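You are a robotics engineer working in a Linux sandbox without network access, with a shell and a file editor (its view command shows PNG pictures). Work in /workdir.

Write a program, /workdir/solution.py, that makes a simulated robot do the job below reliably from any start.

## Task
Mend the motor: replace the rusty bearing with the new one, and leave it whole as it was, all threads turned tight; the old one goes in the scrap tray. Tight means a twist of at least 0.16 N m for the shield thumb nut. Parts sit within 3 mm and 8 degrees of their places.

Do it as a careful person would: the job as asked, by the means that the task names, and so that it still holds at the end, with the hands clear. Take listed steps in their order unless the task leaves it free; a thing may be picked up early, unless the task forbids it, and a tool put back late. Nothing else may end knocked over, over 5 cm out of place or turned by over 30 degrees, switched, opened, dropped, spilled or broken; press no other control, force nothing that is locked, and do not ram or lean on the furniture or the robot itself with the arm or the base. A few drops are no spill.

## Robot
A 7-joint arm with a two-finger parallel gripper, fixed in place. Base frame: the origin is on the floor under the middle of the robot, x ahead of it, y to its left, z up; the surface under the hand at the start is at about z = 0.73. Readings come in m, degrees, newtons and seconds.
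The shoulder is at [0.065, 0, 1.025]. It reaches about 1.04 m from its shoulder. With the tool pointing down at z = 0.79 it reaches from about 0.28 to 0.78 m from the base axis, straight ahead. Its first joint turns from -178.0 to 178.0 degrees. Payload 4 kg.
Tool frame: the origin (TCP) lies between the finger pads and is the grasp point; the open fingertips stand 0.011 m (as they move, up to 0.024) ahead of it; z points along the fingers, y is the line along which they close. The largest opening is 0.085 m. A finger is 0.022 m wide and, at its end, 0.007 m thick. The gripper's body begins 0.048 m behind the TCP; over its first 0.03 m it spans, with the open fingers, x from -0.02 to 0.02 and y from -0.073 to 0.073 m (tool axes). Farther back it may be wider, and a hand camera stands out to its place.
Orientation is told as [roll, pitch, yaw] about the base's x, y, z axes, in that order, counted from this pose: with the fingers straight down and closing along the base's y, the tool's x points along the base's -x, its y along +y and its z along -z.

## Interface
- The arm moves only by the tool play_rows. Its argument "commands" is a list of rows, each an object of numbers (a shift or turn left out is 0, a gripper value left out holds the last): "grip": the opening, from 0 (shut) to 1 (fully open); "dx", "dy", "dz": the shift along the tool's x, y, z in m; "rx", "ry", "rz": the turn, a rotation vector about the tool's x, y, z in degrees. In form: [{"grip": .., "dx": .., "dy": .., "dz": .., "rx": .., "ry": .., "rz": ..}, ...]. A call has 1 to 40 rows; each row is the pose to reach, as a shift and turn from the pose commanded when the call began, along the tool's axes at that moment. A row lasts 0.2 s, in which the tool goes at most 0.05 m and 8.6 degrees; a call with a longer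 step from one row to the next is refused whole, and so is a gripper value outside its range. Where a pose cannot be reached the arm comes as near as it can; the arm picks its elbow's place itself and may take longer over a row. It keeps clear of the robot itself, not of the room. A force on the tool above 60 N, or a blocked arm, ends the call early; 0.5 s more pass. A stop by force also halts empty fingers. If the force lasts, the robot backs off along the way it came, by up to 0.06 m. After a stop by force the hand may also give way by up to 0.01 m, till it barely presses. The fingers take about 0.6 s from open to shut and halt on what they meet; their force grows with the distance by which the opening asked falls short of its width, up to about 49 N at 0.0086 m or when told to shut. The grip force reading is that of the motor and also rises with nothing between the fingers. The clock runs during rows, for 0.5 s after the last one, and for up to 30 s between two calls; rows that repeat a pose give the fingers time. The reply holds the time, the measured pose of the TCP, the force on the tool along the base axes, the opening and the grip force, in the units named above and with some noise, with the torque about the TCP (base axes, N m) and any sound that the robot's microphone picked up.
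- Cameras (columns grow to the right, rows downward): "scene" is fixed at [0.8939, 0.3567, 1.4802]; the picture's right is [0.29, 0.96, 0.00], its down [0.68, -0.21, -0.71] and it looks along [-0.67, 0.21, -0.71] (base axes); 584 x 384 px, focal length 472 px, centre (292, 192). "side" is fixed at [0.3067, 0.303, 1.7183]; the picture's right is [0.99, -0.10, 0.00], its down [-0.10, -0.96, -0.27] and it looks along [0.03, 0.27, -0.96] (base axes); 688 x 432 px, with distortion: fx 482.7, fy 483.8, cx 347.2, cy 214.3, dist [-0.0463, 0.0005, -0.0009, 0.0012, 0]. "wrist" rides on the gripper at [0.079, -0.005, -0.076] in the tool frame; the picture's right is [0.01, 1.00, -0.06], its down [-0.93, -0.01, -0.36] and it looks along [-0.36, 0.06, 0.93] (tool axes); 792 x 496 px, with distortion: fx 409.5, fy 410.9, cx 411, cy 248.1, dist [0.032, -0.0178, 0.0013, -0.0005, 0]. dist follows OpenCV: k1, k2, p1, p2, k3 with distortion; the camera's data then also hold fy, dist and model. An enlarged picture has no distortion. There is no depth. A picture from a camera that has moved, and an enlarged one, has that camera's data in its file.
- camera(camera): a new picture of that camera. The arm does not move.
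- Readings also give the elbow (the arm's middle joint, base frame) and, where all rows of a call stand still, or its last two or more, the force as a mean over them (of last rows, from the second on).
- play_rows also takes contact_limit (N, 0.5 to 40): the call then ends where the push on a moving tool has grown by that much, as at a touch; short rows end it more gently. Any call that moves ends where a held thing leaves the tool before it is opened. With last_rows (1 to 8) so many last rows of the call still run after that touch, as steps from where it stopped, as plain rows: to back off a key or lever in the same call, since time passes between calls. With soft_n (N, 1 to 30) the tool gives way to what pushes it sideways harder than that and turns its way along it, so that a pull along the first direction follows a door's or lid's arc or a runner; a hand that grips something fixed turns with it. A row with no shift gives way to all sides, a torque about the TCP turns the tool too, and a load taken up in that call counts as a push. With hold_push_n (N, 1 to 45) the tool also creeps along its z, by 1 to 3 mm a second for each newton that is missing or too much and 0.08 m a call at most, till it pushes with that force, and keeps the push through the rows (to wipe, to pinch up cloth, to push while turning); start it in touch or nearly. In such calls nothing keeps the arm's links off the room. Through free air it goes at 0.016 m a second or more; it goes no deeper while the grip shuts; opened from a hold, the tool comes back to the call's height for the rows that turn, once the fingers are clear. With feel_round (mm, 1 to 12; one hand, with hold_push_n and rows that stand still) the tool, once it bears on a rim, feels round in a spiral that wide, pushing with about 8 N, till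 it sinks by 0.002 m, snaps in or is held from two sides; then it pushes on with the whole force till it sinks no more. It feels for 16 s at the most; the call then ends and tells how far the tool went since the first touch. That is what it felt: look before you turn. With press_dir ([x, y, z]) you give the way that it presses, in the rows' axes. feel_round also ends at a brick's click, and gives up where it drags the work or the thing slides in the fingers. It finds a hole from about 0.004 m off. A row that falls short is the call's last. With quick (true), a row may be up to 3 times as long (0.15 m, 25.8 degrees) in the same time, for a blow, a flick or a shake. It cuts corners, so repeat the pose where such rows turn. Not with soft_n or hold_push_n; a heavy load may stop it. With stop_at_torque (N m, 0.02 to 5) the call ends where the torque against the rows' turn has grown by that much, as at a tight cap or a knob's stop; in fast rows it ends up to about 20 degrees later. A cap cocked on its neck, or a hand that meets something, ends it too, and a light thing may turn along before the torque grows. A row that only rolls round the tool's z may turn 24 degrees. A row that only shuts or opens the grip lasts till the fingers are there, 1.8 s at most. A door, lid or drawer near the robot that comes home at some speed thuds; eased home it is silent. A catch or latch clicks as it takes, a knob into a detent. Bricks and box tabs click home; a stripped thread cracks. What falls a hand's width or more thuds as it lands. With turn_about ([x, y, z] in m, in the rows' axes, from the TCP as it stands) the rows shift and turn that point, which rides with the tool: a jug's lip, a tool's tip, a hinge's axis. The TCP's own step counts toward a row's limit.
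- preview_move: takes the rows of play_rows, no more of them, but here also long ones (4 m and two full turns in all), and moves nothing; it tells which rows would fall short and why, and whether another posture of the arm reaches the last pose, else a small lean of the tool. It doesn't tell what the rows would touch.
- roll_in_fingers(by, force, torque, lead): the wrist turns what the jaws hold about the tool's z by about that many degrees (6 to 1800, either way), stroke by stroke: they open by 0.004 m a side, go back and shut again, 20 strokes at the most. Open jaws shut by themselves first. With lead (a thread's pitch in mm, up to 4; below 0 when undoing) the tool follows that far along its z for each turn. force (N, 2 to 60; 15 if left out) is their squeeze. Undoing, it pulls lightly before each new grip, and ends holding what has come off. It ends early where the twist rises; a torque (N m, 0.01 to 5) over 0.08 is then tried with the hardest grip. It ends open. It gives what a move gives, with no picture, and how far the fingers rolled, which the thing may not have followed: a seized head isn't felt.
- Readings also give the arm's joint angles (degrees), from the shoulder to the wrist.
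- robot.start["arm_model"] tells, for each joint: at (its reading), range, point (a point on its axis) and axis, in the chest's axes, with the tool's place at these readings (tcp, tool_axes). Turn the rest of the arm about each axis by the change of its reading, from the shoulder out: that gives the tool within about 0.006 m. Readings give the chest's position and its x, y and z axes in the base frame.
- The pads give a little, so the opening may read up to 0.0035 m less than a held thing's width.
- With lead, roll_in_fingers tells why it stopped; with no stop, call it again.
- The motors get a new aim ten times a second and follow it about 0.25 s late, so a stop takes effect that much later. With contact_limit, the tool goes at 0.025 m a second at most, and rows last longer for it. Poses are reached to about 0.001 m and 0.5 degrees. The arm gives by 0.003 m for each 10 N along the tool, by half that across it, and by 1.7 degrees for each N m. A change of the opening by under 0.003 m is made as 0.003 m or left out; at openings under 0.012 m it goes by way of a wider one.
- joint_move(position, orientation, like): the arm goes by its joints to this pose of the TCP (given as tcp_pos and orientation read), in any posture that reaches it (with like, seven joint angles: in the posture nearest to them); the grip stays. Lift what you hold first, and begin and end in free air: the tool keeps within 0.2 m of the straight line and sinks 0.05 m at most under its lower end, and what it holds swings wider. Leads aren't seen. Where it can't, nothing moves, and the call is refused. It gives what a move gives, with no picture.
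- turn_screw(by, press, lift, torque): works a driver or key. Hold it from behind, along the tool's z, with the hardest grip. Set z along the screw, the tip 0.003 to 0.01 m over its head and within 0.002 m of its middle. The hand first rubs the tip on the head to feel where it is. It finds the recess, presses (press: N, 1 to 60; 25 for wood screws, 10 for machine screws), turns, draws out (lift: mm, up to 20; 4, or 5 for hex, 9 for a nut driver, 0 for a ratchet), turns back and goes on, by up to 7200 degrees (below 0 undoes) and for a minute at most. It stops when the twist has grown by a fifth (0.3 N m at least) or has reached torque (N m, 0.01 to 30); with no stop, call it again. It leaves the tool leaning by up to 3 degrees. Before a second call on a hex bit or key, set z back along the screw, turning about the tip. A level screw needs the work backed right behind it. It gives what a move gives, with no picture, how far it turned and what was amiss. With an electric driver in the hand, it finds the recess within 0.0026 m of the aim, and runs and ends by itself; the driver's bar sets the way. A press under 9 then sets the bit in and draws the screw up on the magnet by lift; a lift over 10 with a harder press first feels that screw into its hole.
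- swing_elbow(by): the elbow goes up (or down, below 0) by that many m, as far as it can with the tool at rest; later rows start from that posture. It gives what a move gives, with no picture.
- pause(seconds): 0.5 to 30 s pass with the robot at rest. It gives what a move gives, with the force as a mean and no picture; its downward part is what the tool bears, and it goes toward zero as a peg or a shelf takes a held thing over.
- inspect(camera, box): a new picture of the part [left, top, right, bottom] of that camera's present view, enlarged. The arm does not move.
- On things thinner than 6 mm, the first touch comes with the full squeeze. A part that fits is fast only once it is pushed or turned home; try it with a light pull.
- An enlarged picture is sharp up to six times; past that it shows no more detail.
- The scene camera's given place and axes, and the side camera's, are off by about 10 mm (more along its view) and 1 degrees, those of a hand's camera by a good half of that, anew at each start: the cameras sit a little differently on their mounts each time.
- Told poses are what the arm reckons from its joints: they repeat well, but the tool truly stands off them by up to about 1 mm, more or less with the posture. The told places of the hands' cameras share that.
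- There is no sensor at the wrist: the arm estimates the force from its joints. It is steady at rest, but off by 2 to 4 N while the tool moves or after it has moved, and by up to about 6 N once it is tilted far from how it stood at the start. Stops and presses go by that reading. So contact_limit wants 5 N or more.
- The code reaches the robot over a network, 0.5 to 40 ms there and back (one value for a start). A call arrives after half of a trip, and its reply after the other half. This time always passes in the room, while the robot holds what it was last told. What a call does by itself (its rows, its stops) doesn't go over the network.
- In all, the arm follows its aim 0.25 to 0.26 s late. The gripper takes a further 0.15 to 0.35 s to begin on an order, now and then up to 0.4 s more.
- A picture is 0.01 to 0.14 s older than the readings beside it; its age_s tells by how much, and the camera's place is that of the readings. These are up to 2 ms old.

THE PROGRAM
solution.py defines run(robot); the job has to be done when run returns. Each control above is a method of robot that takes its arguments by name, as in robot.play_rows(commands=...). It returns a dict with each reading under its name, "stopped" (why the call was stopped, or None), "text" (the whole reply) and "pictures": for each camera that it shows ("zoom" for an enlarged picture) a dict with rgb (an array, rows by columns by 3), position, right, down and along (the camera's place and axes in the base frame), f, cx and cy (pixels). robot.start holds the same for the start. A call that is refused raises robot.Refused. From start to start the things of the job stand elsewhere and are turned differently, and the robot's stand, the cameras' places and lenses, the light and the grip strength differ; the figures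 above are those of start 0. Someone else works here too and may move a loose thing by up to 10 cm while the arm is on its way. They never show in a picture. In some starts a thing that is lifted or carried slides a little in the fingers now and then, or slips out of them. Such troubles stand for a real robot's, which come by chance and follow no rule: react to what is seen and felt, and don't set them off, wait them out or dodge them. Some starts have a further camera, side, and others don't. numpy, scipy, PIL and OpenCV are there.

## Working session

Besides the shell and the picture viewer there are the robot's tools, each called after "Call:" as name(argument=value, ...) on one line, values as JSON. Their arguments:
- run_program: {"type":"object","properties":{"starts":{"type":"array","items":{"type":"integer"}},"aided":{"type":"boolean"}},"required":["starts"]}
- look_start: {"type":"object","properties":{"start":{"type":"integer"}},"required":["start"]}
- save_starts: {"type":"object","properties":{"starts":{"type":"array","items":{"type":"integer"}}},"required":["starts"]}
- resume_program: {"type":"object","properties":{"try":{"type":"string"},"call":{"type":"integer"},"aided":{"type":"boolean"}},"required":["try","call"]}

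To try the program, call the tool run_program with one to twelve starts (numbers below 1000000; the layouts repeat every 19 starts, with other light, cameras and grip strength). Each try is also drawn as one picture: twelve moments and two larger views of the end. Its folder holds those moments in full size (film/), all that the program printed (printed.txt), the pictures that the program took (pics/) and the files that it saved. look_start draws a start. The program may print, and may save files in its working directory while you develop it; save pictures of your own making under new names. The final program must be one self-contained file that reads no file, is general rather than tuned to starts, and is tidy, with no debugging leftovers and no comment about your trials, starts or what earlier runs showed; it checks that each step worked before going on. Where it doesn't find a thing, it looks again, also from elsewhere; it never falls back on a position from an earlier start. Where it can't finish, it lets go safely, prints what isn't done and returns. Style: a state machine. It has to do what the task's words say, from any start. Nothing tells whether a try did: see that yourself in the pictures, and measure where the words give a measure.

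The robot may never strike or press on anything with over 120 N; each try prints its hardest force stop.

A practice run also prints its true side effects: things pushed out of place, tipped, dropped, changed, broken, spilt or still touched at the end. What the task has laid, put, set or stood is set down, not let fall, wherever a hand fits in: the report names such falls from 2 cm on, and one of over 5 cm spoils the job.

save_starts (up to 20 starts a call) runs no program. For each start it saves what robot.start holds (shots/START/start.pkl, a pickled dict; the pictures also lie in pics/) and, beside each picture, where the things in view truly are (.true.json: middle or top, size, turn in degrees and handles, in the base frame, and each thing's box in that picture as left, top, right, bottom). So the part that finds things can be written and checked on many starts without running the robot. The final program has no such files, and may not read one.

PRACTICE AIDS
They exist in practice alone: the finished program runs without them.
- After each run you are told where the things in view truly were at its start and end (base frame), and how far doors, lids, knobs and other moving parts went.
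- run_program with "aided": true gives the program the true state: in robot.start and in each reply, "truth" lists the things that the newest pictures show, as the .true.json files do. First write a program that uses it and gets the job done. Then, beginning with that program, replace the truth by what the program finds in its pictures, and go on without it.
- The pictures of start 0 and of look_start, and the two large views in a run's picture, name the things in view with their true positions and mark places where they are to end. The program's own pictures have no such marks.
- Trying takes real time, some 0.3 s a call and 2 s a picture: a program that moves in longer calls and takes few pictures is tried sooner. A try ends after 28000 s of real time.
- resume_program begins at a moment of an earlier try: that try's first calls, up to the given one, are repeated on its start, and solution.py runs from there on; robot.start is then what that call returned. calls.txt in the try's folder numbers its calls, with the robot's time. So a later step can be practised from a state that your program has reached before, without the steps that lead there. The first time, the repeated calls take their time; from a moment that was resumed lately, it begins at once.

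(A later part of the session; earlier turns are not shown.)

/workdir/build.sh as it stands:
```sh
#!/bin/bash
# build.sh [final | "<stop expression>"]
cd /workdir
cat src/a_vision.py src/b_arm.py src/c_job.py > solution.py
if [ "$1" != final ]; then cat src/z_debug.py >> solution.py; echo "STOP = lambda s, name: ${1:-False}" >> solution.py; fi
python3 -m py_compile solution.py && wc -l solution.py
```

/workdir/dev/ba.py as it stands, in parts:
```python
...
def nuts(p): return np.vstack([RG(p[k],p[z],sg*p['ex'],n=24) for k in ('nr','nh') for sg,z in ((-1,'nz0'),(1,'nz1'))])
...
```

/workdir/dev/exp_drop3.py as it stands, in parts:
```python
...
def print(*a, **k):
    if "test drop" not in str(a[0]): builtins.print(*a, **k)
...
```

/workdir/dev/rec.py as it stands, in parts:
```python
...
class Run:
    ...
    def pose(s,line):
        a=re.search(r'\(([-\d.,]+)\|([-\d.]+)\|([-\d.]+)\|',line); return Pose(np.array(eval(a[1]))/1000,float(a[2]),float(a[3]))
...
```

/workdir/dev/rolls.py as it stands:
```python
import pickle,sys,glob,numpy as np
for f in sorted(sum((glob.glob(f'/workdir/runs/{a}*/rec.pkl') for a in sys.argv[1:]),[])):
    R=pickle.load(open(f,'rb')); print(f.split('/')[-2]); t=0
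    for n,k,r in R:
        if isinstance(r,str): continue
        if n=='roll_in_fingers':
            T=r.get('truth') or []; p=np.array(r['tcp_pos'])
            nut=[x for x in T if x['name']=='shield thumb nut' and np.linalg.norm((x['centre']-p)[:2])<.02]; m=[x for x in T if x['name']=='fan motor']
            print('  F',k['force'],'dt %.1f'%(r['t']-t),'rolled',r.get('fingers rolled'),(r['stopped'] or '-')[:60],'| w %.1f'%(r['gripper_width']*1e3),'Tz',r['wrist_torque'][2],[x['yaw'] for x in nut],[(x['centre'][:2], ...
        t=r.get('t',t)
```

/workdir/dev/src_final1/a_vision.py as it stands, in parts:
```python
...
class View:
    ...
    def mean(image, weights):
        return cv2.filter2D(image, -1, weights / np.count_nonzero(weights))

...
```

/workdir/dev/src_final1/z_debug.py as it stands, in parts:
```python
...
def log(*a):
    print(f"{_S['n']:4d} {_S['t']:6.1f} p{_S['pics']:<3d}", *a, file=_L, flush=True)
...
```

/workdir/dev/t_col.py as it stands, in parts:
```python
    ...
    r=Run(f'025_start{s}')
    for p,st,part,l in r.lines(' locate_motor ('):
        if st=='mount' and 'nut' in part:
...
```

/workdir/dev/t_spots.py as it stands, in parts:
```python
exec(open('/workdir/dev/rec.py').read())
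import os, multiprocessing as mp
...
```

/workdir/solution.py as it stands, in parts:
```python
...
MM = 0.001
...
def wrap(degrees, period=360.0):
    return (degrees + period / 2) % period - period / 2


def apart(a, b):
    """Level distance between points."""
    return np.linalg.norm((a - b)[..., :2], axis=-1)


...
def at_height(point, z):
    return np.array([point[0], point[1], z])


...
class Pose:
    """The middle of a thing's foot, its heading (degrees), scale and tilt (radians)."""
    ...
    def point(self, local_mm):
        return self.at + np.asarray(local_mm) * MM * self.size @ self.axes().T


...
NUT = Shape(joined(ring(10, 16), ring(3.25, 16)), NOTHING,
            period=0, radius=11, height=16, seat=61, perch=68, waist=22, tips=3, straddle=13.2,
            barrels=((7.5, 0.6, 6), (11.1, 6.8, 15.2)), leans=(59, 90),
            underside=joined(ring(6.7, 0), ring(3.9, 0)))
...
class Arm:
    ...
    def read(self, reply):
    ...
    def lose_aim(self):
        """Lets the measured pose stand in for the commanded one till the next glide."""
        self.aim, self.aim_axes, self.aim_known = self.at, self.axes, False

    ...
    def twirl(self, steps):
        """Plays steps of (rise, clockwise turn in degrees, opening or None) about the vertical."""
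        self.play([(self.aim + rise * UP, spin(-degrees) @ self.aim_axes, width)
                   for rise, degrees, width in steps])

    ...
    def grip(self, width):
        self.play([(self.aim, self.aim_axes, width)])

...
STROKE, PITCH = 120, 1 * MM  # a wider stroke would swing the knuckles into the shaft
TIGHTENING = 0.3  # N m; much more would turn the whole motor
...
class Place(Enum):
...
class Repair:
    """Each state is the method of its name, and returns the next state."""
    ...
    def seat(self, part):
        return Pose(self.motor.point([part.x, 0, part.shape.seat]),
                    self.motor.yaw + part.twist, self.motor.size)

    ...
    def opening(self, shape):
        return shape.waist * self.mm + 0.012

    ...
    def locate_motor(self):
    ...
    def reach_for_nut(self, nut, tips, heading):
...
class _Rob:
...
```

```bash
cd /workdir && grep -e ' err ' runs/041_start311/log.txt | cut -c1-200; grep ' locate_motor (' runs/041_start311/log.txt | tail -1 | cut -c1-140; grep -e ' err ' runs/041_start303/log.txt | cut -c1-200; grep ' locate_motor (' runs/041_start303/log.txt | tail -2 | cut -c1-140; grep -n roll runs/041_start303/calls.txt | head -2
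cat > dev/mk_resume.py <<'E'
# usage: mk_resume.py <debug run of the same start> ; prints a run() that starts at the first nut's tightening
import sys; exec(open('/workdir/dev/rec.py').read())
r=Run(sys.argv[1]); m=r.pose([x for x in r.log if ' locate_motor (' in x][-1])
print(f'''
def _setup(robot):
    global JOB
    J = JOB = Repair(_Rob(robot)); J.arm.camera_error = np.array({r.err.tolist()})
    m = Pose(np.array({m.at.tolist()}), {m.yaw}, {m.size})
    J.motor = replace(m, at=m.at + at_height(J.arm.at - m.point([-60, 0, 0]), 0))
    J.fan.place = J.cap.place = J.nuts[1].place = Place.BENCH; J.old.place = Place.TRAY
    J.new.place, J.new.secured = Place.MOTOR, True
    J.part = J.nuts[0]; J.part.secured = False; J.part.pose = J.seat(J.part)
    return J
def run(robot):
    try: _experiment(_setup(robot))
    except Exception: print(traceback.format_exc()[-700:])
    finally: pickle.dump(_REC, open("rec.pkl", "wb"))
''')
E
./build.sh && python3 dev/mk_resume.py 041_start311 >> solution.py && cat >> solution.py <<'E'
def _experiment(J):
    for i in range(8):
        if i: J.reach_for_nut(J.part, 69, J.motor.yaw + STROKE / 2)
        J.arm.read(J.robot.roll_in_fingers(by=110, force=20, torque=TIGHTENING, lead=1.0)); J.arm.lose_aim()
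        J.robot.camera(camera="wrist")
E
python3 -m py_compile solution.py
```

```text
  37   36.8 p15    calibrate (367.1,486.0,747.2|4.3|0.9709|0.0,0.0) err 0.1,1.9,-2.2,-6.9,-2.7,12.3 twist 0.1 true [([0.367, 0.487, 0.808], 5.0, 0.96875, [0.748, 0.868])]
 403  639.5 p92    locate_motor (368.5,484.0,747.2|4.5|0.9709|0.0,0.0) [('367.0,485.0,808.0', 5.0, 0)]
  38   39.6 p15    calibrate (398.5,-358.6,733.6|-96.7|0.9295|0.0,0.0) err 0.8,-5.7,2.5,5.9,15.2,11.8 twist -0.1 true [([0.398, -0.359, 0.792], -97.0, 0.9312499999999999, [0.734, 0.85])]
 389  626.3 p85    locate_motor (398.9,-359.1,733.6|-96.8|0.9295|0.0,0.0) [('398.0,-359.0,792.0', -97.0, 0)]
 509  963.1 p89    locate_motor (399.0,-356.6,733.6|-97.5|0.9295|0.0,0.0) [('398.0,-357.0,792.0', -97.0, 0)]
425:425 747.6 s roll_in_fingers
432:432 763.2 s roll_in_fingers
1666 solution.py
```

Call:
resume_program(try="040_start311", call=427, aided=true)

```text
start 311: the program ran to its end; ended at 849 s after 55 calls; force stops 0; side effects: motor body was pushed out of place; the hand isn't clear of motor shield; picture: runs/042_start311/film.png
truly, at the start (base frame, m): new bearing middle [0.532, 0.406, 0.753], turned 5.0 degrees; motor end shield middle [0.367, 0.487, 0.812], turned 5.0 degrees; motor fan middle [0.367, 0.494, 0.837], turned 5.0 degrees; shield thumb nut middle [0.309, 0.483, 0.815], turned 5.0 degrees; shield thumb nut middle [0.425, 0.492, 0.817], turned -18.0 degrees; shaft cap middle [0.367, 0.487, 0.866], turned 5.0 degrees; motor scrap top [0.652, 0.403, 0.752], turned -177.0 degrees; fan motor middle [0.367, 0.487, 0.808], turned 5.0 degrees; motor job board middle [0.368, 0.478, 0.742], turned 5.0 degrees; scrap tray middle [0.652, 0.403, 0.76], turned -177.0 degrees
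truly, at the end (base frame, m): new bearing middle [0.304, 0.425, 0.811], turned -97.0 degrees; motor end shield middle [0.304, 0.425, 0.812], turned -97.0 degrees; motor fan middle [0.203, 0.377, 0.769], turned 5.0 degrees; shield thumb nut middle [0.311, 0.483, 0.815], turned 18.0 degrees; shield thumb nut middle [0.479, 0.39, 0.756], turned -71.0 degrees; shaft cap middle [0.508, 0.477, 0.755], turned 50.0 degrees; rusty bearing middle [0.654, 0.402, 0.757], turned 93.0 degrees; motor scrap top [0.652, 0.403, 0.752], turned -177.0 degrees; fan motor middle [0.304, 0.426, 0.808], turned -97.0 degrees; motor job board middle [0.368, 0.478, 0.742], turned 5.0 degrees; motor leaflet middle [0.407, 0.765, 0.869], turned 1.0 degrees; scrap tray middle [0.652, 0.403, 0.76], turned -177.0 degrees
```

```bash
cd /workdir && python3 dev/rolls.py 042; grep -e ' w 2[01]\.' runs/041_start311/log.txt | tail -3 | cut -c1-130;  grep -e ' w [12][09]\.' runs/041_start303/log.txt | tail -3 | cut -c1-130
```

```text
042_start311
  F 20 dt 8.3 rolled 110.0 - | w 31.7 Tz 0.03 [21.0] [([0.367, 0.485], 5.0)]
  F 20 dt 8.1 rolled 110.0 - | w 31.2 Tz 0.0 [-89.0] [([0.367, 0.485], 5.0)]
  F 20 dt 8.1 rolled 110.0 - | w 31.7 Tz -0.11 [161.0] [([0.367, 0.485], 5.0)]
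  F 20 dt 12.9 rolled 28.0 the twist at the wrist rose to the torque asked for | w 31.7 Tz -0.04 [130.0] [([0.365, 0.484], 2.0)]
  F 20 dt 11.6 rolled 0.0 the twist at the wrist rose to the torque asked for | w 31.7 Tz -0.03 [129.0] [([0.365, 0.484], 1.0)]
  F 20 dt 11.3 rolled 1.0 the twist at the wrist rose to the torque asked for | w 31.7 Tz -0.01 [128.0] [([0.365, 0.483], 1.0)]
  F 20 dt 8.7 rolled 110.0 - | w 31.7 Tz -0.08 [21.0] [([0.309, 0.425], -93.0)]
  F 20 dt 11.6 rolled 1.0 the twist at the wrist rose to the torque asked for | w 31.2 Tz -0.07 [18.0] [([0.304, 0.426], -97.0)]
 473  828.0 p97      . play_ 1 478.9,387.9,774.2 o -0.1,0.0,-175.4 F -0.8,-1.4,1.9 w 20.3 88.6 j3 0   
 474  829.0 p97      . pause 0 479.0,387.9,774.3 o -0.1,0.0,-175.4 F -0.8,-1.3,1.8 w 20.3 88.7 j3 0   
 477  830.8 p99      . play_ 6 479.1,388.6,926.3 o 0.0,0.0,-175.4 F 1.9,-1.8,0.2 w 20.3 88.7 j3 0   
 413  717.1 p87      . play_ 36 405.6,-303.1,823.3 o 0.3,0.0,143.3 F 0.7,-0.7,-1.6 w 29.1 0.0 j3 -13   
 414  725.8 p87      . play_ 24 406.0,-303.7,823.4 o 0.3,0.0,143.5 F 0.0,-0.6,-1.1 w 29.1 0.0 j3 -13   
 415  726.7 p87      . play_ 1 405.8,-302.8,843.1 o 0.2,0.0,143.2 F 1.2,-0.6,-0.9 w 29.1 0.0 j3 -13   
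```

```bash
cd /workdir; python3 - <<'E'
import pickle,glob,numpy as np
d=[];e=[]
for f in glob.glob('/workdir/runs/031*/rec.pkl'):
    R=[x for x in pickle.load(open(f,'rb')) if not isinstance(x[2],str) and 'wrist_torque' in x[2]]
    a=[b[2]['wrist_torque'][2]-a[2]['wrist_torque'][2] for a,b in zip(R,R[1:]) if b[0]=='pause']
    p=[b[2]['wrist_torque'][2] for b in R if b[0]=='pause']
    print(f.split('/')[-2],'sd at rest %.3f'%np.std(a),' idle mean %.3f sd %.3f'%(np.mean(p),np.std(p)))
for s in (102,44,46):
    D=pickle.load(open(f'/workdir/runs/027_start{s}/tight.pkl','rb'))
    for d in D[:2]: print(s,' '.join(f'{int((c[3]-c[2]+180)%360-180)}:{int(c[1]*100)}' for c in d['curve']))
E
```

```text
031_start218 sd at rest 0.030  idle mean 0.013 sd 0.102
031_start222 sd at rest 0.051  idle mean -0.119 sd 0.091
031_start215 sd at rest 0.048  idle mean 0.030 sd 0.086
031_start220 sd at rest 0.029  idle mean -0.108 sd 0.078
031_start219 sd at rest 0.023  idle mean 0.090 sd 0.071
031_start221 sd at rest 0.046  idle mean -0.023 sd 0.089
031_start217 sd at rest 0.026  idle mean 0.070 sd 0.083
031_start223 sd at rest 0.027  idle mean 0.013 sd 0.082
031_start216 sd at rest 0.031  idle mean 0.140 sd 0.096
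031_start213 sd at rest 0.019  idle mean -0.015 sd 0.076
031_start214 sd at rest 0.028  idle mean 0.081 sd 0.075
031_start212 sd at rest 0.034  idle mean -0.155 sd 0.099
102 54:-20 53:-56 51:-40 49:-78 41:-56 33:-23 25:-27 17:9 18:-27 20:19 22:36 24:38 25:-24 27:14 29:28 31:19 32:28 34:42 35:41 37:55 38:35 40:50 42:56 43:71 44:43 46:46 47:94 49:41
102 45:-57 43:-21 41:-63 39:-54 31:-32 23:-27 15:-19 6:-15 8:6 10:-21 12:31 13:-14 15:11 17:0 19:15 20:36 21:31 23:38 25:35 27:9 27:43 29:34 31:60 33:64 35:28 37:41 38:67 40:70
44 34:-28 34:-31 34:-35 33:-25 30:-40 22:-15 14:-6 6:-9 7:15 9:24 11:24 13:14 15:34 17:18 18:12 20:36 22:39 24:49 25:49 27:52 28:44 29:49 31:48 32:53 33:55 34:59 35:51 35:59
44 15:-16 14:-15 12:-9 10:-21 1:-3 -7:1 -15:0 -23:-4 -21:-1 -19:3 -17:7 -15:7 -13:5 -11:-2 -9:9 -7:2 -5:16 -3:13 -1:25 1:27 3:23 4:24 6:25 8:20 10:25 12:25 14:37 15:45
46 18:-15 16:-9 14:-19 11:-22 3:-10 -5:10 -13:6 -21:2 -19:-4 -18:3 -15:-7 -14:2 -12:-2 -10:-7 -8:11 -6:-9 -4:-2 -2:-6 0:-7 1:8 3:0 5:-4 7:-17 9:-4 10:19 12:26 14:14 16:16
46 27:-38 25:-6 23:-35 21:-19 13:13 5:-15 -2:-4 -10:12 -8:-15 -6:18 -4:11 -2:3 0:12 2:18 3:-25 5:16 7:-6 9:9 10:6 12:-3 13:11 15:15 17:33 18:26 19:22 19:25 19:6 19:12
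```

```bash
cd /workdir && cat > dev/exp_wring.py <<'E'
def _state(J):
    J.robot.camera(camera="wrist") if False else None
    T = _REC[-1][2]["truth"]; p = J.arm.at
    nut = [x["yaw"] for x in T if x["name"] == "shield thumb nut" and apart(np.array(x["centre"]), p) < .02]
    m = [x["yaw"] for x in T if x["name"] in ("fan motor", "motor end shield")]
    r = _REC[-1][2]
    return (r["wrist_torque"][2], r["contact_force"][2], nut[0] if nut else np.nan, m[0] if m else np.nan, r["orientation"][2], r["grip_force"], r["tcp_pos"][2], str(r.get("heard", "")))
def _experiment(J):
    arm, out = J.arm, []
    def series(name, steps):
        rows = []
        for rise, step in steps:
            arm.twirl([(rise - PITCH * step / 360, step, None)]); rows.append(_state(J))
        out.append((name, rows)); pickle.dump(out, open("wring.pkl", "wb")); return rows
    def again():
        arm.grip(J.opening(NUT)); J.locate_motor(); J.reach_for_nut(J.part, 69, J.motor.yaw + STROKE / 2)
    again()
    series("open 0.5", [(0, .5)] * 12); series("open 1", [(0, 1)] * 12); series("open 4", [(0, 4)] * 25)
    for stroke in range(8):
        again(); arm.grip(0); rows = []; stuck = False
        for i in range(10):
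            rows += series("firm 4", [(0, 4)] * 3)
            rel = lambda r: r[2] - r[3]
            if len(rows) > 3 and abs(wrap(rel(rows[-1]) - rel(rows[-4]))) < 3: stuck = True; break
        if stuck: break
    series("stuck 1", [(0, 1)] * 12)
    for push in (2, 4, 7):
        again(); arm.grip(0); series(f"push {push}", [(-push * MM, 0)] + [(0, 2)] * 12)
        arm.grip(J.opening(NUT))
E
cat > dev/wring.py <<'E'
import pickle,sys,numpy as np,itertools
D=pickle.load(open(f'/workdir/runs/{sys.argv[1]}/wring.pkl','rb')); w=lambda a:(a+180)%360-180
for name,g in itertools.groupby(D,key=lambda x:x[0]):
    rows=sum((r for _,r in g),[]); A=np.array([r[:7] for r in rows],float); T=A[:,0]
    if name=='firm 4':
        F=T[:-16]; print(name,len(T),'free mean %.3f sd %.3f ac %.2f'%(F.mean(),F.std(),np.corrcoef(F[1:],F[:-1])[0,1]),'thirds',[round(F[(np.arange(len(F))%30)//10==k].mean(),2).item() for k in range(3)]); A=A[-18:]
    else: print(name,'mean %.3f sd %.3f ac %.2f'%(T.mean(),T.std(),np.corrcoef(T[1:],T[:-1])[0,1]),'Fz %.1f..%.1f'%(A[:3,1].mean(),A[-3:,1].mean()),'dz %.1f'%((A[-1,6]-A[0,6])*1e3),'grip',A[-1,5],{r[7] for r in rows})
    if 'open' not in name: print('     ',' '.join(f'{w(a[3]-a[2]):.0f}/{a[3]:.0f}:{a[0]*100:.0f}' for a in A))
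E
./build.sh && python3 dev/mk_resume.py 041_start311 >> solution.py && cat dev/exp_wring.py >> solution.py && python3 -m py_compile solution.py
```

```text
1666 solution.py
```

Call:
resume_program(try="040_start311", call=427, aided=true)

```text
start 311: the program ran to its end; ended at 970 s after 302 calls; force stops 0; side effects: motor body was pushed out of place; the hand isn't clear of motor shield; picture: runs/043_start311/film.png
truly, at the start (base frame, m): new bearing middle [0.532, 0.406, 0.753], turned 5.0 degrees; motor end shield middle [0.367, 0.487, 0.812], turned 5.0 degrees; motor fan middle [0.367, 0.494, 0.837], turned 5.0 degrees; shield thumb nut middle [0.309, 0.483, 0.815], turned 5.0 degrees; shield thumb nut middle [0.425, 0.492, 0.817], turned -18.0 degrees; shaft cap middle [0.367, 0.487, 0.866], turned 5.0 degrees; motor scrap top [0.652, 0.403, 0.752], turned -177.0 degrees; fan motor middle [0.367, 0.487, 0.808], turned 5.0 degrees; motor job board middle [0.368, 0.478, 0.742], turned 5.0 degrees; scrap tray middle [0.652, 0.403, 0.76], turned -177.0 degrees
truly, at the end (base frame, m): new bearing middle [0.332, 0.43, 0.811], turned -71.0 degrees; motor end shield middle [0.332, 0.43, 0.812], turned -71.0 degrees; motor fan middle [0.202, 0.377, 0.77], turned 5.0 degrees; shield thumb nut middle [0.312, 0.485, 0.815], turned 30.0 degrees; shield thumb nut middle [0.479, 0.389, 0.756], turned -71.0 degrees; shaft cap middle [0.508, 0.477, 0.755], turned 50.0 degrees; rusty bearing middle [0.654, 0.402, 0.757], turned 93.0 degrees; motor scrap top [0.652, 0.403, 0.752], turned -177.0 degrees; fan motor middle [0.332, 0.43, 0.808], turned -71.0 degrees; motor job board middle [0.368, 0.478, 0.742], turned 5.0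 degrees; motor leaflet middle [0.407, 0.765, 0.869], turned 1.0 degrees; scrap tray middle [0.652, 0.403, 0.76], turned -177.0 degrees
```

```bash
cd /workdir && python3 dev/wring.py $(ls runs | tail -1) && ./build.sh && python3 dev/mk_resume.py 041_start303 >> solution.py && cat dev/exp_wring.py >> solution.py && python3 -m py_compile solution.py
```

```text
open 0.5 mean -0.017 sd 0.072 ac 0.76 Fz 2.9..0.9 dz 0.6 grip 0.0 {''}
open 1 mean -0.125 sd 0.077 ac 0.75 Fz 2.3..1.6 dz 0.0 grip 0.1 {''}
open 4 mean -0.118 sd 0.087 ac 0.62 Fz 2.4..2.3 dz -0.4 grip 0.1 {''}
firm 4 99 free mean 0.032 sd 0.053 ac 0.54 thirds [0.03, 0.03, 0.04]
      -161/5:9 -157/5:3 -153/5:14 -149/5:26 -145/5:9 -141/5:18 -139/4:9 -135/4:34 -132/4:31 -130/3:-9 -126/3:58 -123/2:59 -120/2:48 -118/0:63 -117/-3:55 -117/-6:50 -117/-10:36 -116/-13:40
stuck 1 mean 0.267 sd 0.227 ac -0.34 Fz 3.8..2.2 dz -0.2 grip 88.9 {''}
      -115/-13:9 -115/-14:31 -115/-15:20 -114/-15:65 -115/-16:42 -115/-17:3 -114/-17:38 -114/-18:45 -114/-19:-6 -114/-20:45 -114/-20:40 -114/-21:-12
push 2 mean 0.482 sd 0.212 ac 0.04 Fz 5.9..4.6 dz -0.5 grip 88.3 {''}
      -114/-21:48 -114/-22:54 -113/-23:35 -113/-25:54 -112/-26:-3 -112/-28:41 -111/-29:63 -112/-31:59 -111/-32:74 -111/-34:70 -111/-36:19 -110/-37:41 -110/-39:71
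push 4 mean 0.477 sd 0.209 ac 0.15 Fz 11.9..9.8 dz -0.7 grip 88.7 {''}
      -110/-39:-2 -109/-39:28 -109/-41:41 -109/-42:78 -109/-44:44 -108/-45:59 -108/-47:45 -107/-48:58 -107/-50:55 -107/-51:66 -107/-53:35 -106/-54:35 -106/-56:78
push 7 mean 0.678 sd 0.151 ac 0.35 Fz 13.1..8.7 dz -0.4 grip 88.2 {''}
      -105/-55:20 -106/-56:64 -105/-57:67 -104/-58:79 -104/-60:74 -104/-61:76 -103/-62:77 -103/-64:74 -102/-65:57 -102/-66:73 -102/-68:67 -101/-69:76 -101/-71:78
1666 solution.py
```

Call:
resume_program(try="041_start303", call=424, aided=true)

```text
start 303: the program ran to its end; ended at 1015 s after 332 calls; force stops 0; side effects: the hand isn't clear of motor nut0; picture: runs/044_start303/film.png
truly, at the start (base frame, m): new bearing middle [0.286, -0.502, 0.739], turned -97.0 degrees; motor end shield middle [0.398, -0.359, 0.796], turned -97.0 degrees; motor fan middle [0.404, -0.36, 0.82], turned -97.0 degrees; shield thumb nut middle [0.392, -0.414, 0.798], turned -97.0 degrees; shaft cap middle [0.398, -0.359, 0.848], turned -97.0 degrees; motor scrap top [0.272, -0.622, 0.738], turned -97.0 degrees; fan motor middle [0.398, -0.359, 0.792], turned -97.0 degrees; motor job board middle [0.389, -0.358, 0.729], turned -97.0 degrees; scrap tray middle [0.272, -0.622, 0.745], turned -97.0 degrees
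truly, at the end (base frame, m): new bearing middle [0.399, -0.357, 0.795], turned -95.0 degrees; motor end shield middle [0.399, -0.358, 0.796], turned -98.0 degrees; motor fan middle [0.356, -0.164, 0.755], turned -97.0 degrees; shield thumb nut middle [0.406, -0.302, 0.798], turned -81.0 degrees; shield thumb nut middle [0.274, -0.443, 0.742], turned -159.0 degrees; shaft cap middle [0.347, -0.483, 0.741], turned -57.0 degrees; rusty bearing middle [0.272, -0.625, 0.743], turned -7.0 degrees; motor scrap top [0.272, -0.622, 0.738], turned -97.0 degrees; fan motor middle [0.399, -0.357, 0.792], turned -98.0 degrees; motor job board middle [0.389, -0.358, 0.729], turned -97.0 degrees; motor leaflet middle [0.696, -0.443, 0.856], turned -102.0 degrees; scrap tray middle [0.272, -0.622, 0.745], turned -97.0 degrees
```

```bash
cd /workdir && python3 dev/wring.py $(ls runs | tail -1)
```

```text
open 0.5 mean 0.107 sd 0.093 ac 0.87 Fz -0.9..-0.6 dz 0.4 grip 0.1 {''}
open 1 mean 0.136 sd 0.064 ac 0.76 Fz -0.7..-1.2 dz -0.6 grip 0.1 {''}
open 4 mean 0.122 sd 0.078 ac 0.23 Fz -1.3..-1.7 dz 0.1 grip 0.1 {''}
firm 4 126 free mean 0.140 sd 0.079 ac 0.47 thirds [0.1, 0.15, 0.17]
      -60/-97:17 -56/-97:11 -52/-97:22 -48/-97:11 -44/-97:14 -40/-97:29 -36/-97:32 -32/-97:24 -28/-97:24 -26/-97:24 -23/-97:41 -21/-97:48 -20/-97:59 -20/-97:24 -20/-97:24 -20/-97:28 -20/-97:18 -20/-97:41
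stuck 1 mean 0.438 sd 0.057 ac 0.26 Fz -1.8..-0.2 dz 0.0 grip 41.8 {''}
      -20/-97:38 -20/-97:39 -20/-97:43 -20/-97:44 -20/-97:44 -20/-98:38 -20/-98:38 -20/-98:45 -20/-98:52 -20/-98:39 -20/-98:51 -19/-98:55
push 2 mean 0.377 sd 0.131 ac 0.52 Fz 3.3..2.2 dz -0.6 grip 41.9 {''}
      -19/-98:21 -19/-98:53 -19/-98:53 -19/-98:50 -19/-98:49 -19/-98:48 -18/-98:33 -18/-98:39 -18/-98:46 -18/-98:34 -18/-98:32 -18/-98:17 -18/-98:15
push 4 mean 0.268 sd 0.139 ac 0.48 Fz 8.3..4.4 dz -0.8 grip 41.6 {''}
      -18/-98:0 -18/-98:33 -18/-98:35 -18/-98:34 -18/-98:41 -18/-98:46 -18/-98:36 -17/-98:26 -17/-98:34 -17/-98:30 -17/-98:17 -17/-98:0 -17/-98:17
push 7 mean 0.358 sd 0.143 ac 0.47 Fz 14.3..7.1 dz -1.5 grip 42.1 {''}
      -17/-98:28 -17/-98:67 -17/-98:56 -17/-98:45 -17/-98:52 -17/-98:31 -17/-98:32 -17/-98:30 -17/-98:31 -17/-98:25 -17/-98:33 -17/-98:20 -17/-98:16
```

```bash
cd /workdir; python3 - <<'E'
import glob,re,numpy as np
rows=[]
for f in sorted(glob.glob('/workdir/runs/03[0156]*/log.txt')+glob.glob('/workdir/runs/041*/log.txt')):
    cur=None;out=[]
    for x in open(f):
        if 'STATE' in x:
            if cur: out.append(cur)
            cur={'h':[],'r':[]} if 'STATE secure' in x and 'nut' in x else None
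        elif cur is not None and ' feel_for ' in x and 'SETB' not in x: cur['h'].append(float(x.split()[-1]))
        elif cur is not None and ' roll_' in x: cur['r'].append((float(x.split()[-1]),'twist' in x))
    s=''
    for c in out:
        k=next((i for i,(a,t) in enumerate(c['r']) if t),None)
        if k is None: continue
        tot=sum(a for a,t in c['r'][:k+1]); rows.append((tot,c['h'][0],c['h'][1],c['h'][-1]))
        s+=f" | {c['h']} {tot:.0f} then "+','.join(f"{a:.0f}{'T'*t}" for a,t in c['r'][k+1:])
    if s: print(f.split('/')[-2][-3:],s)
A=np.array(rows); print(np.percentile(A,[0,5,25,50,75,95,100],axis=0).round(2))
E
```

```text
200  | [6.02, 1.62, 0.42] 402 then 11T | [5.82, 1.82, 0.22] 531 then 2T
201  | [6.27, 1.07, 0.97] 72 then 8T | [6.07, 1.27, 0.77] 182 then 1T
202  | [5.6, 1.1, 0.6] 237 then 21T | [5.7, 1.4, 0.7] 222 then 110,21T,110,1T,22T
203  | [7.55, 1.05, 0.95] 72 then 1T | [7.65, 0.85, 0.65] 72 then 1T
204  | [6.31, 1.51, 0.51] 461 then 1T | [6.11, 1.91, 0.31] 613 then 1T
205  | [5.95, 1.35, 0.35] 372 then 1T | [5.85, 2.05, 0.65] 512 then 10T
206  | [7.71, 1.31, 0.41] 268 then 110,1T,60T,62T,1T | [7.81, 1.21, 0.61] 281 then 89T,61T,110,2T,2T
207  | [6.85, 1.55, 0.65] 268 then 110,110,62T,2T | [6.85, 1.25, 0.55] 281 then 110,110,2T,1T
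208  | [7.06, 1.56, 0.26] 465 then 1T | [6.76, 1.96, 0.36] 581 then 15T
210  | [7.38, 1.08, 0.58] 241 then 2T | [7.58, 0.98, 0.58] 78 then 2T
211  | [7.58, 1.38, 0.28] 261 then 2T | [7.88, 0.88, 0.58] 131 then 11T
212  | [6.89, 0.99, 0.89] 72 then 110,110,17T,17T | [6.79, 1.69, 0.99] 392 then 11T
213  | [5.71, 1.51, 0.81] 341 then 1T | [5.91, 1.41, 0.61] 182 then 2T
214  | [6.67, 1.47, 0.97] 180 then 2T | [6.37, 1.77, 0.97] 331 then 1T
215  | [8.04, 1.24, 0.64] 235 then 0T | [8.14, 1.04, 0.74] 182 then 1T
216  | [6.92, 1.52, 0.62] 392 then 16T | [7.12, 1.42, 0.92] 378 then 2T
217  | [5.52, 1.92, 0.62] 471 then 2T | [5.52, 1.72, 0.32] 471 then 1T
218  | [7.72, 1.02, 0.72] 71 then 1T | [7.82, 0.92, 0.72] 72 then 1T
219  | [6.18, 1.68, 0.78] 402 then 8T | [6.08, 1.68, 0.38] 402 then 1T
220  | [5.67, 1.47, 0.67] 348 then 1T | [5.87, 1.27, 0.57] 230 then 0T
221  | [5.46, 1.46, 0.36] 341 then 1T | [5.46, 1.26, 0.56] 351 then 1T
222  | [7.43, 1.13, 0.33] 182 then 1T | [7.23, 1.23, 0.63] 181 then 0T
223  | [6.57, 1.27, 0.57] 341 then 22T | [6.37, 1.37, 0.27] 472 then 21T
113  | [7.05, 1.85, 0.55] 457 then 0T | [7.05, 1.85, 0.45] 451 then 84T,2T
116  | [7.49, 1.59, 0.39] 371 then 8T
122  | [5.71, 1.51, 0.71] 361 then 7T | [5.71, 1.41, 0.61] 355 then 10T
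123  | [7.39, 1.19, 0.49] 182 then 1T | [7.49, 0.79, 0.39] 188 then 7T
125  | [5.83, 1.33, 0.43] 351 then 10T
126  | [5.83, 1.23, 0.83] 231 then 1T | [5.63, 1.33, 0.63] 222 then 2T
116  | [7.78, 1.48, 0.58] 252 then 10T | [7.88, 1.08, 0.68] 137 then 1T
303  | [6.97, 1.67] 501 then 110,2T,110,110,110,110,110
311  | [7.36, 1.46, 0.86] 182 then 1T
[[7.1000e+01 5.4600e+00 7.9000e-01 2.2000e-01]
 [7.2000e+01 5.5200e+00 9.2000e-01 2.8000e-01]
 [1.8200e+02 5.8600e+00 1.2000e+00 4.3000e-01]
 [2.8100e+02 6.7800e+00 1.3900e+00 6.1000e-01]
 [3.9450e+02 7.4400e+00 1.5700e+00 7.2000e-01]
 [5.1295e+02 7.8800e+00 1.9100e+00 9.7000e-01]
 [6.1300e+02 8.1400e+00 2.0500e+00 1.6700e+00]]
```

```bash
cd /workdir && ls && wc -l src/*.py && cat build.sh && grep -n "def \|^class " src/c_job.py
```

```text
__pycache__
build.sh
dev
pics
runs
shots
solution.py
src
start0
  461 src/a_vision.py
  203 src/b_arm.py
  942 src/c_job.py
   59 src/z_debug.py
 1665 total
#!/bin/bash
# build.sh [final | "<stop expression>"]
cd /workdir
cat src/a_vision.py src/b_arm.py src/c_job.py > solution.py
if [ "$1" != final ]; then cat src/z_debug.py >> solution.py; echo "STOP = lambda s, name: ${1:-False}" >> solution.py; fi
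python3 -m py_compile solution.py && wc -l solution.py
18:class Place(Enum):
25:class State(Enum):
45:class Part:
57:    def colour_fits(self, view, pose):
64:class Hold:
72:class Repair:
75:    def __init__(self, robot):
85:    def run(self):
102:    def find_motor(self):
117:    def calibrate(self):
160:    def survey(self):
193:    def choose(self):
210:    def take_off(self):
234:    def park(self):
250:    def discard(self):
260:    def fetch(self):
287:    def turn_up(self):
303:    def mount(self):
333:    def secure(self):
350:    def inspect(self):
361:    def align_fan(self):
373:    def recover(self):
394:    def give_up(self):
408:    def onward(self, usual):
417:    def mm(self):
422:    def floor(self):
426:    def seated(shape, twist=0.0):
429:    def seat(self, part):
433:    def fan_drift(self):
437:    def opening(self, shape):
440:    def strays(self):
443:    def lose(self, part):
448:    def make_room(self, part):
456:    def motor_shape(self):
465:    def obstacles(self, but):
490:    def hand_room(self, part, at, axes):
501:    def room_at(self, points):
506:    def spot_costs(self, part, axes):
523:    def cheapest(self, costs):
526:    def free_spot(self, part):
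530:    def roomiest(self, part, ways):
532:        def merit(way):
545:    def grip_pose(self, part, heading, pitch):
558:    def best_grip(self, part):
577:    def likely_places(self):
590:    def lookouts(self, last):
601:    def locate_motor(self):
615:    def locate_tray(self):
623:    def is_scrapped(self):
632:    def taken(self, view, part):
640:    def spot_on_bench(self, view, part, place, radius, mistaken=()):
646:    def sightings(self, view, part, place, mistaken):
665:    def spot_fallen(self, view, part, place, radius, taken):
675:    def locate(self, part):
689:    def examine(self, part):
729:    def held_pose(self):
736:    def measure_hold(self):
757:    def clear_height(self):
762:    def travel(self, at, axes):
772:    def hover(self, place, height=0.0, turned=0.0):
778:    def grasp(self, part, heading, pitch):
792:    def is_gripped(self):
795:    def check_grip(self):
799:    def hand_for(self, pose, heading):
809:    def bring_over(self, pose, heading, gap):
819:    def set_down(self, pose, heading):
829:    def slide(self, z):
850:    def feel_for(self, part):
867:    def offsets():
875:    def strokes(self, count, way, firm=False):
888:    def reach_for_nut(self, nut, tips, heading):
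897:    def unscrew(self, nut):
917:    def screw_on(self, nut):
927:    def tighten(self, nut):
941:def run(robot):
```

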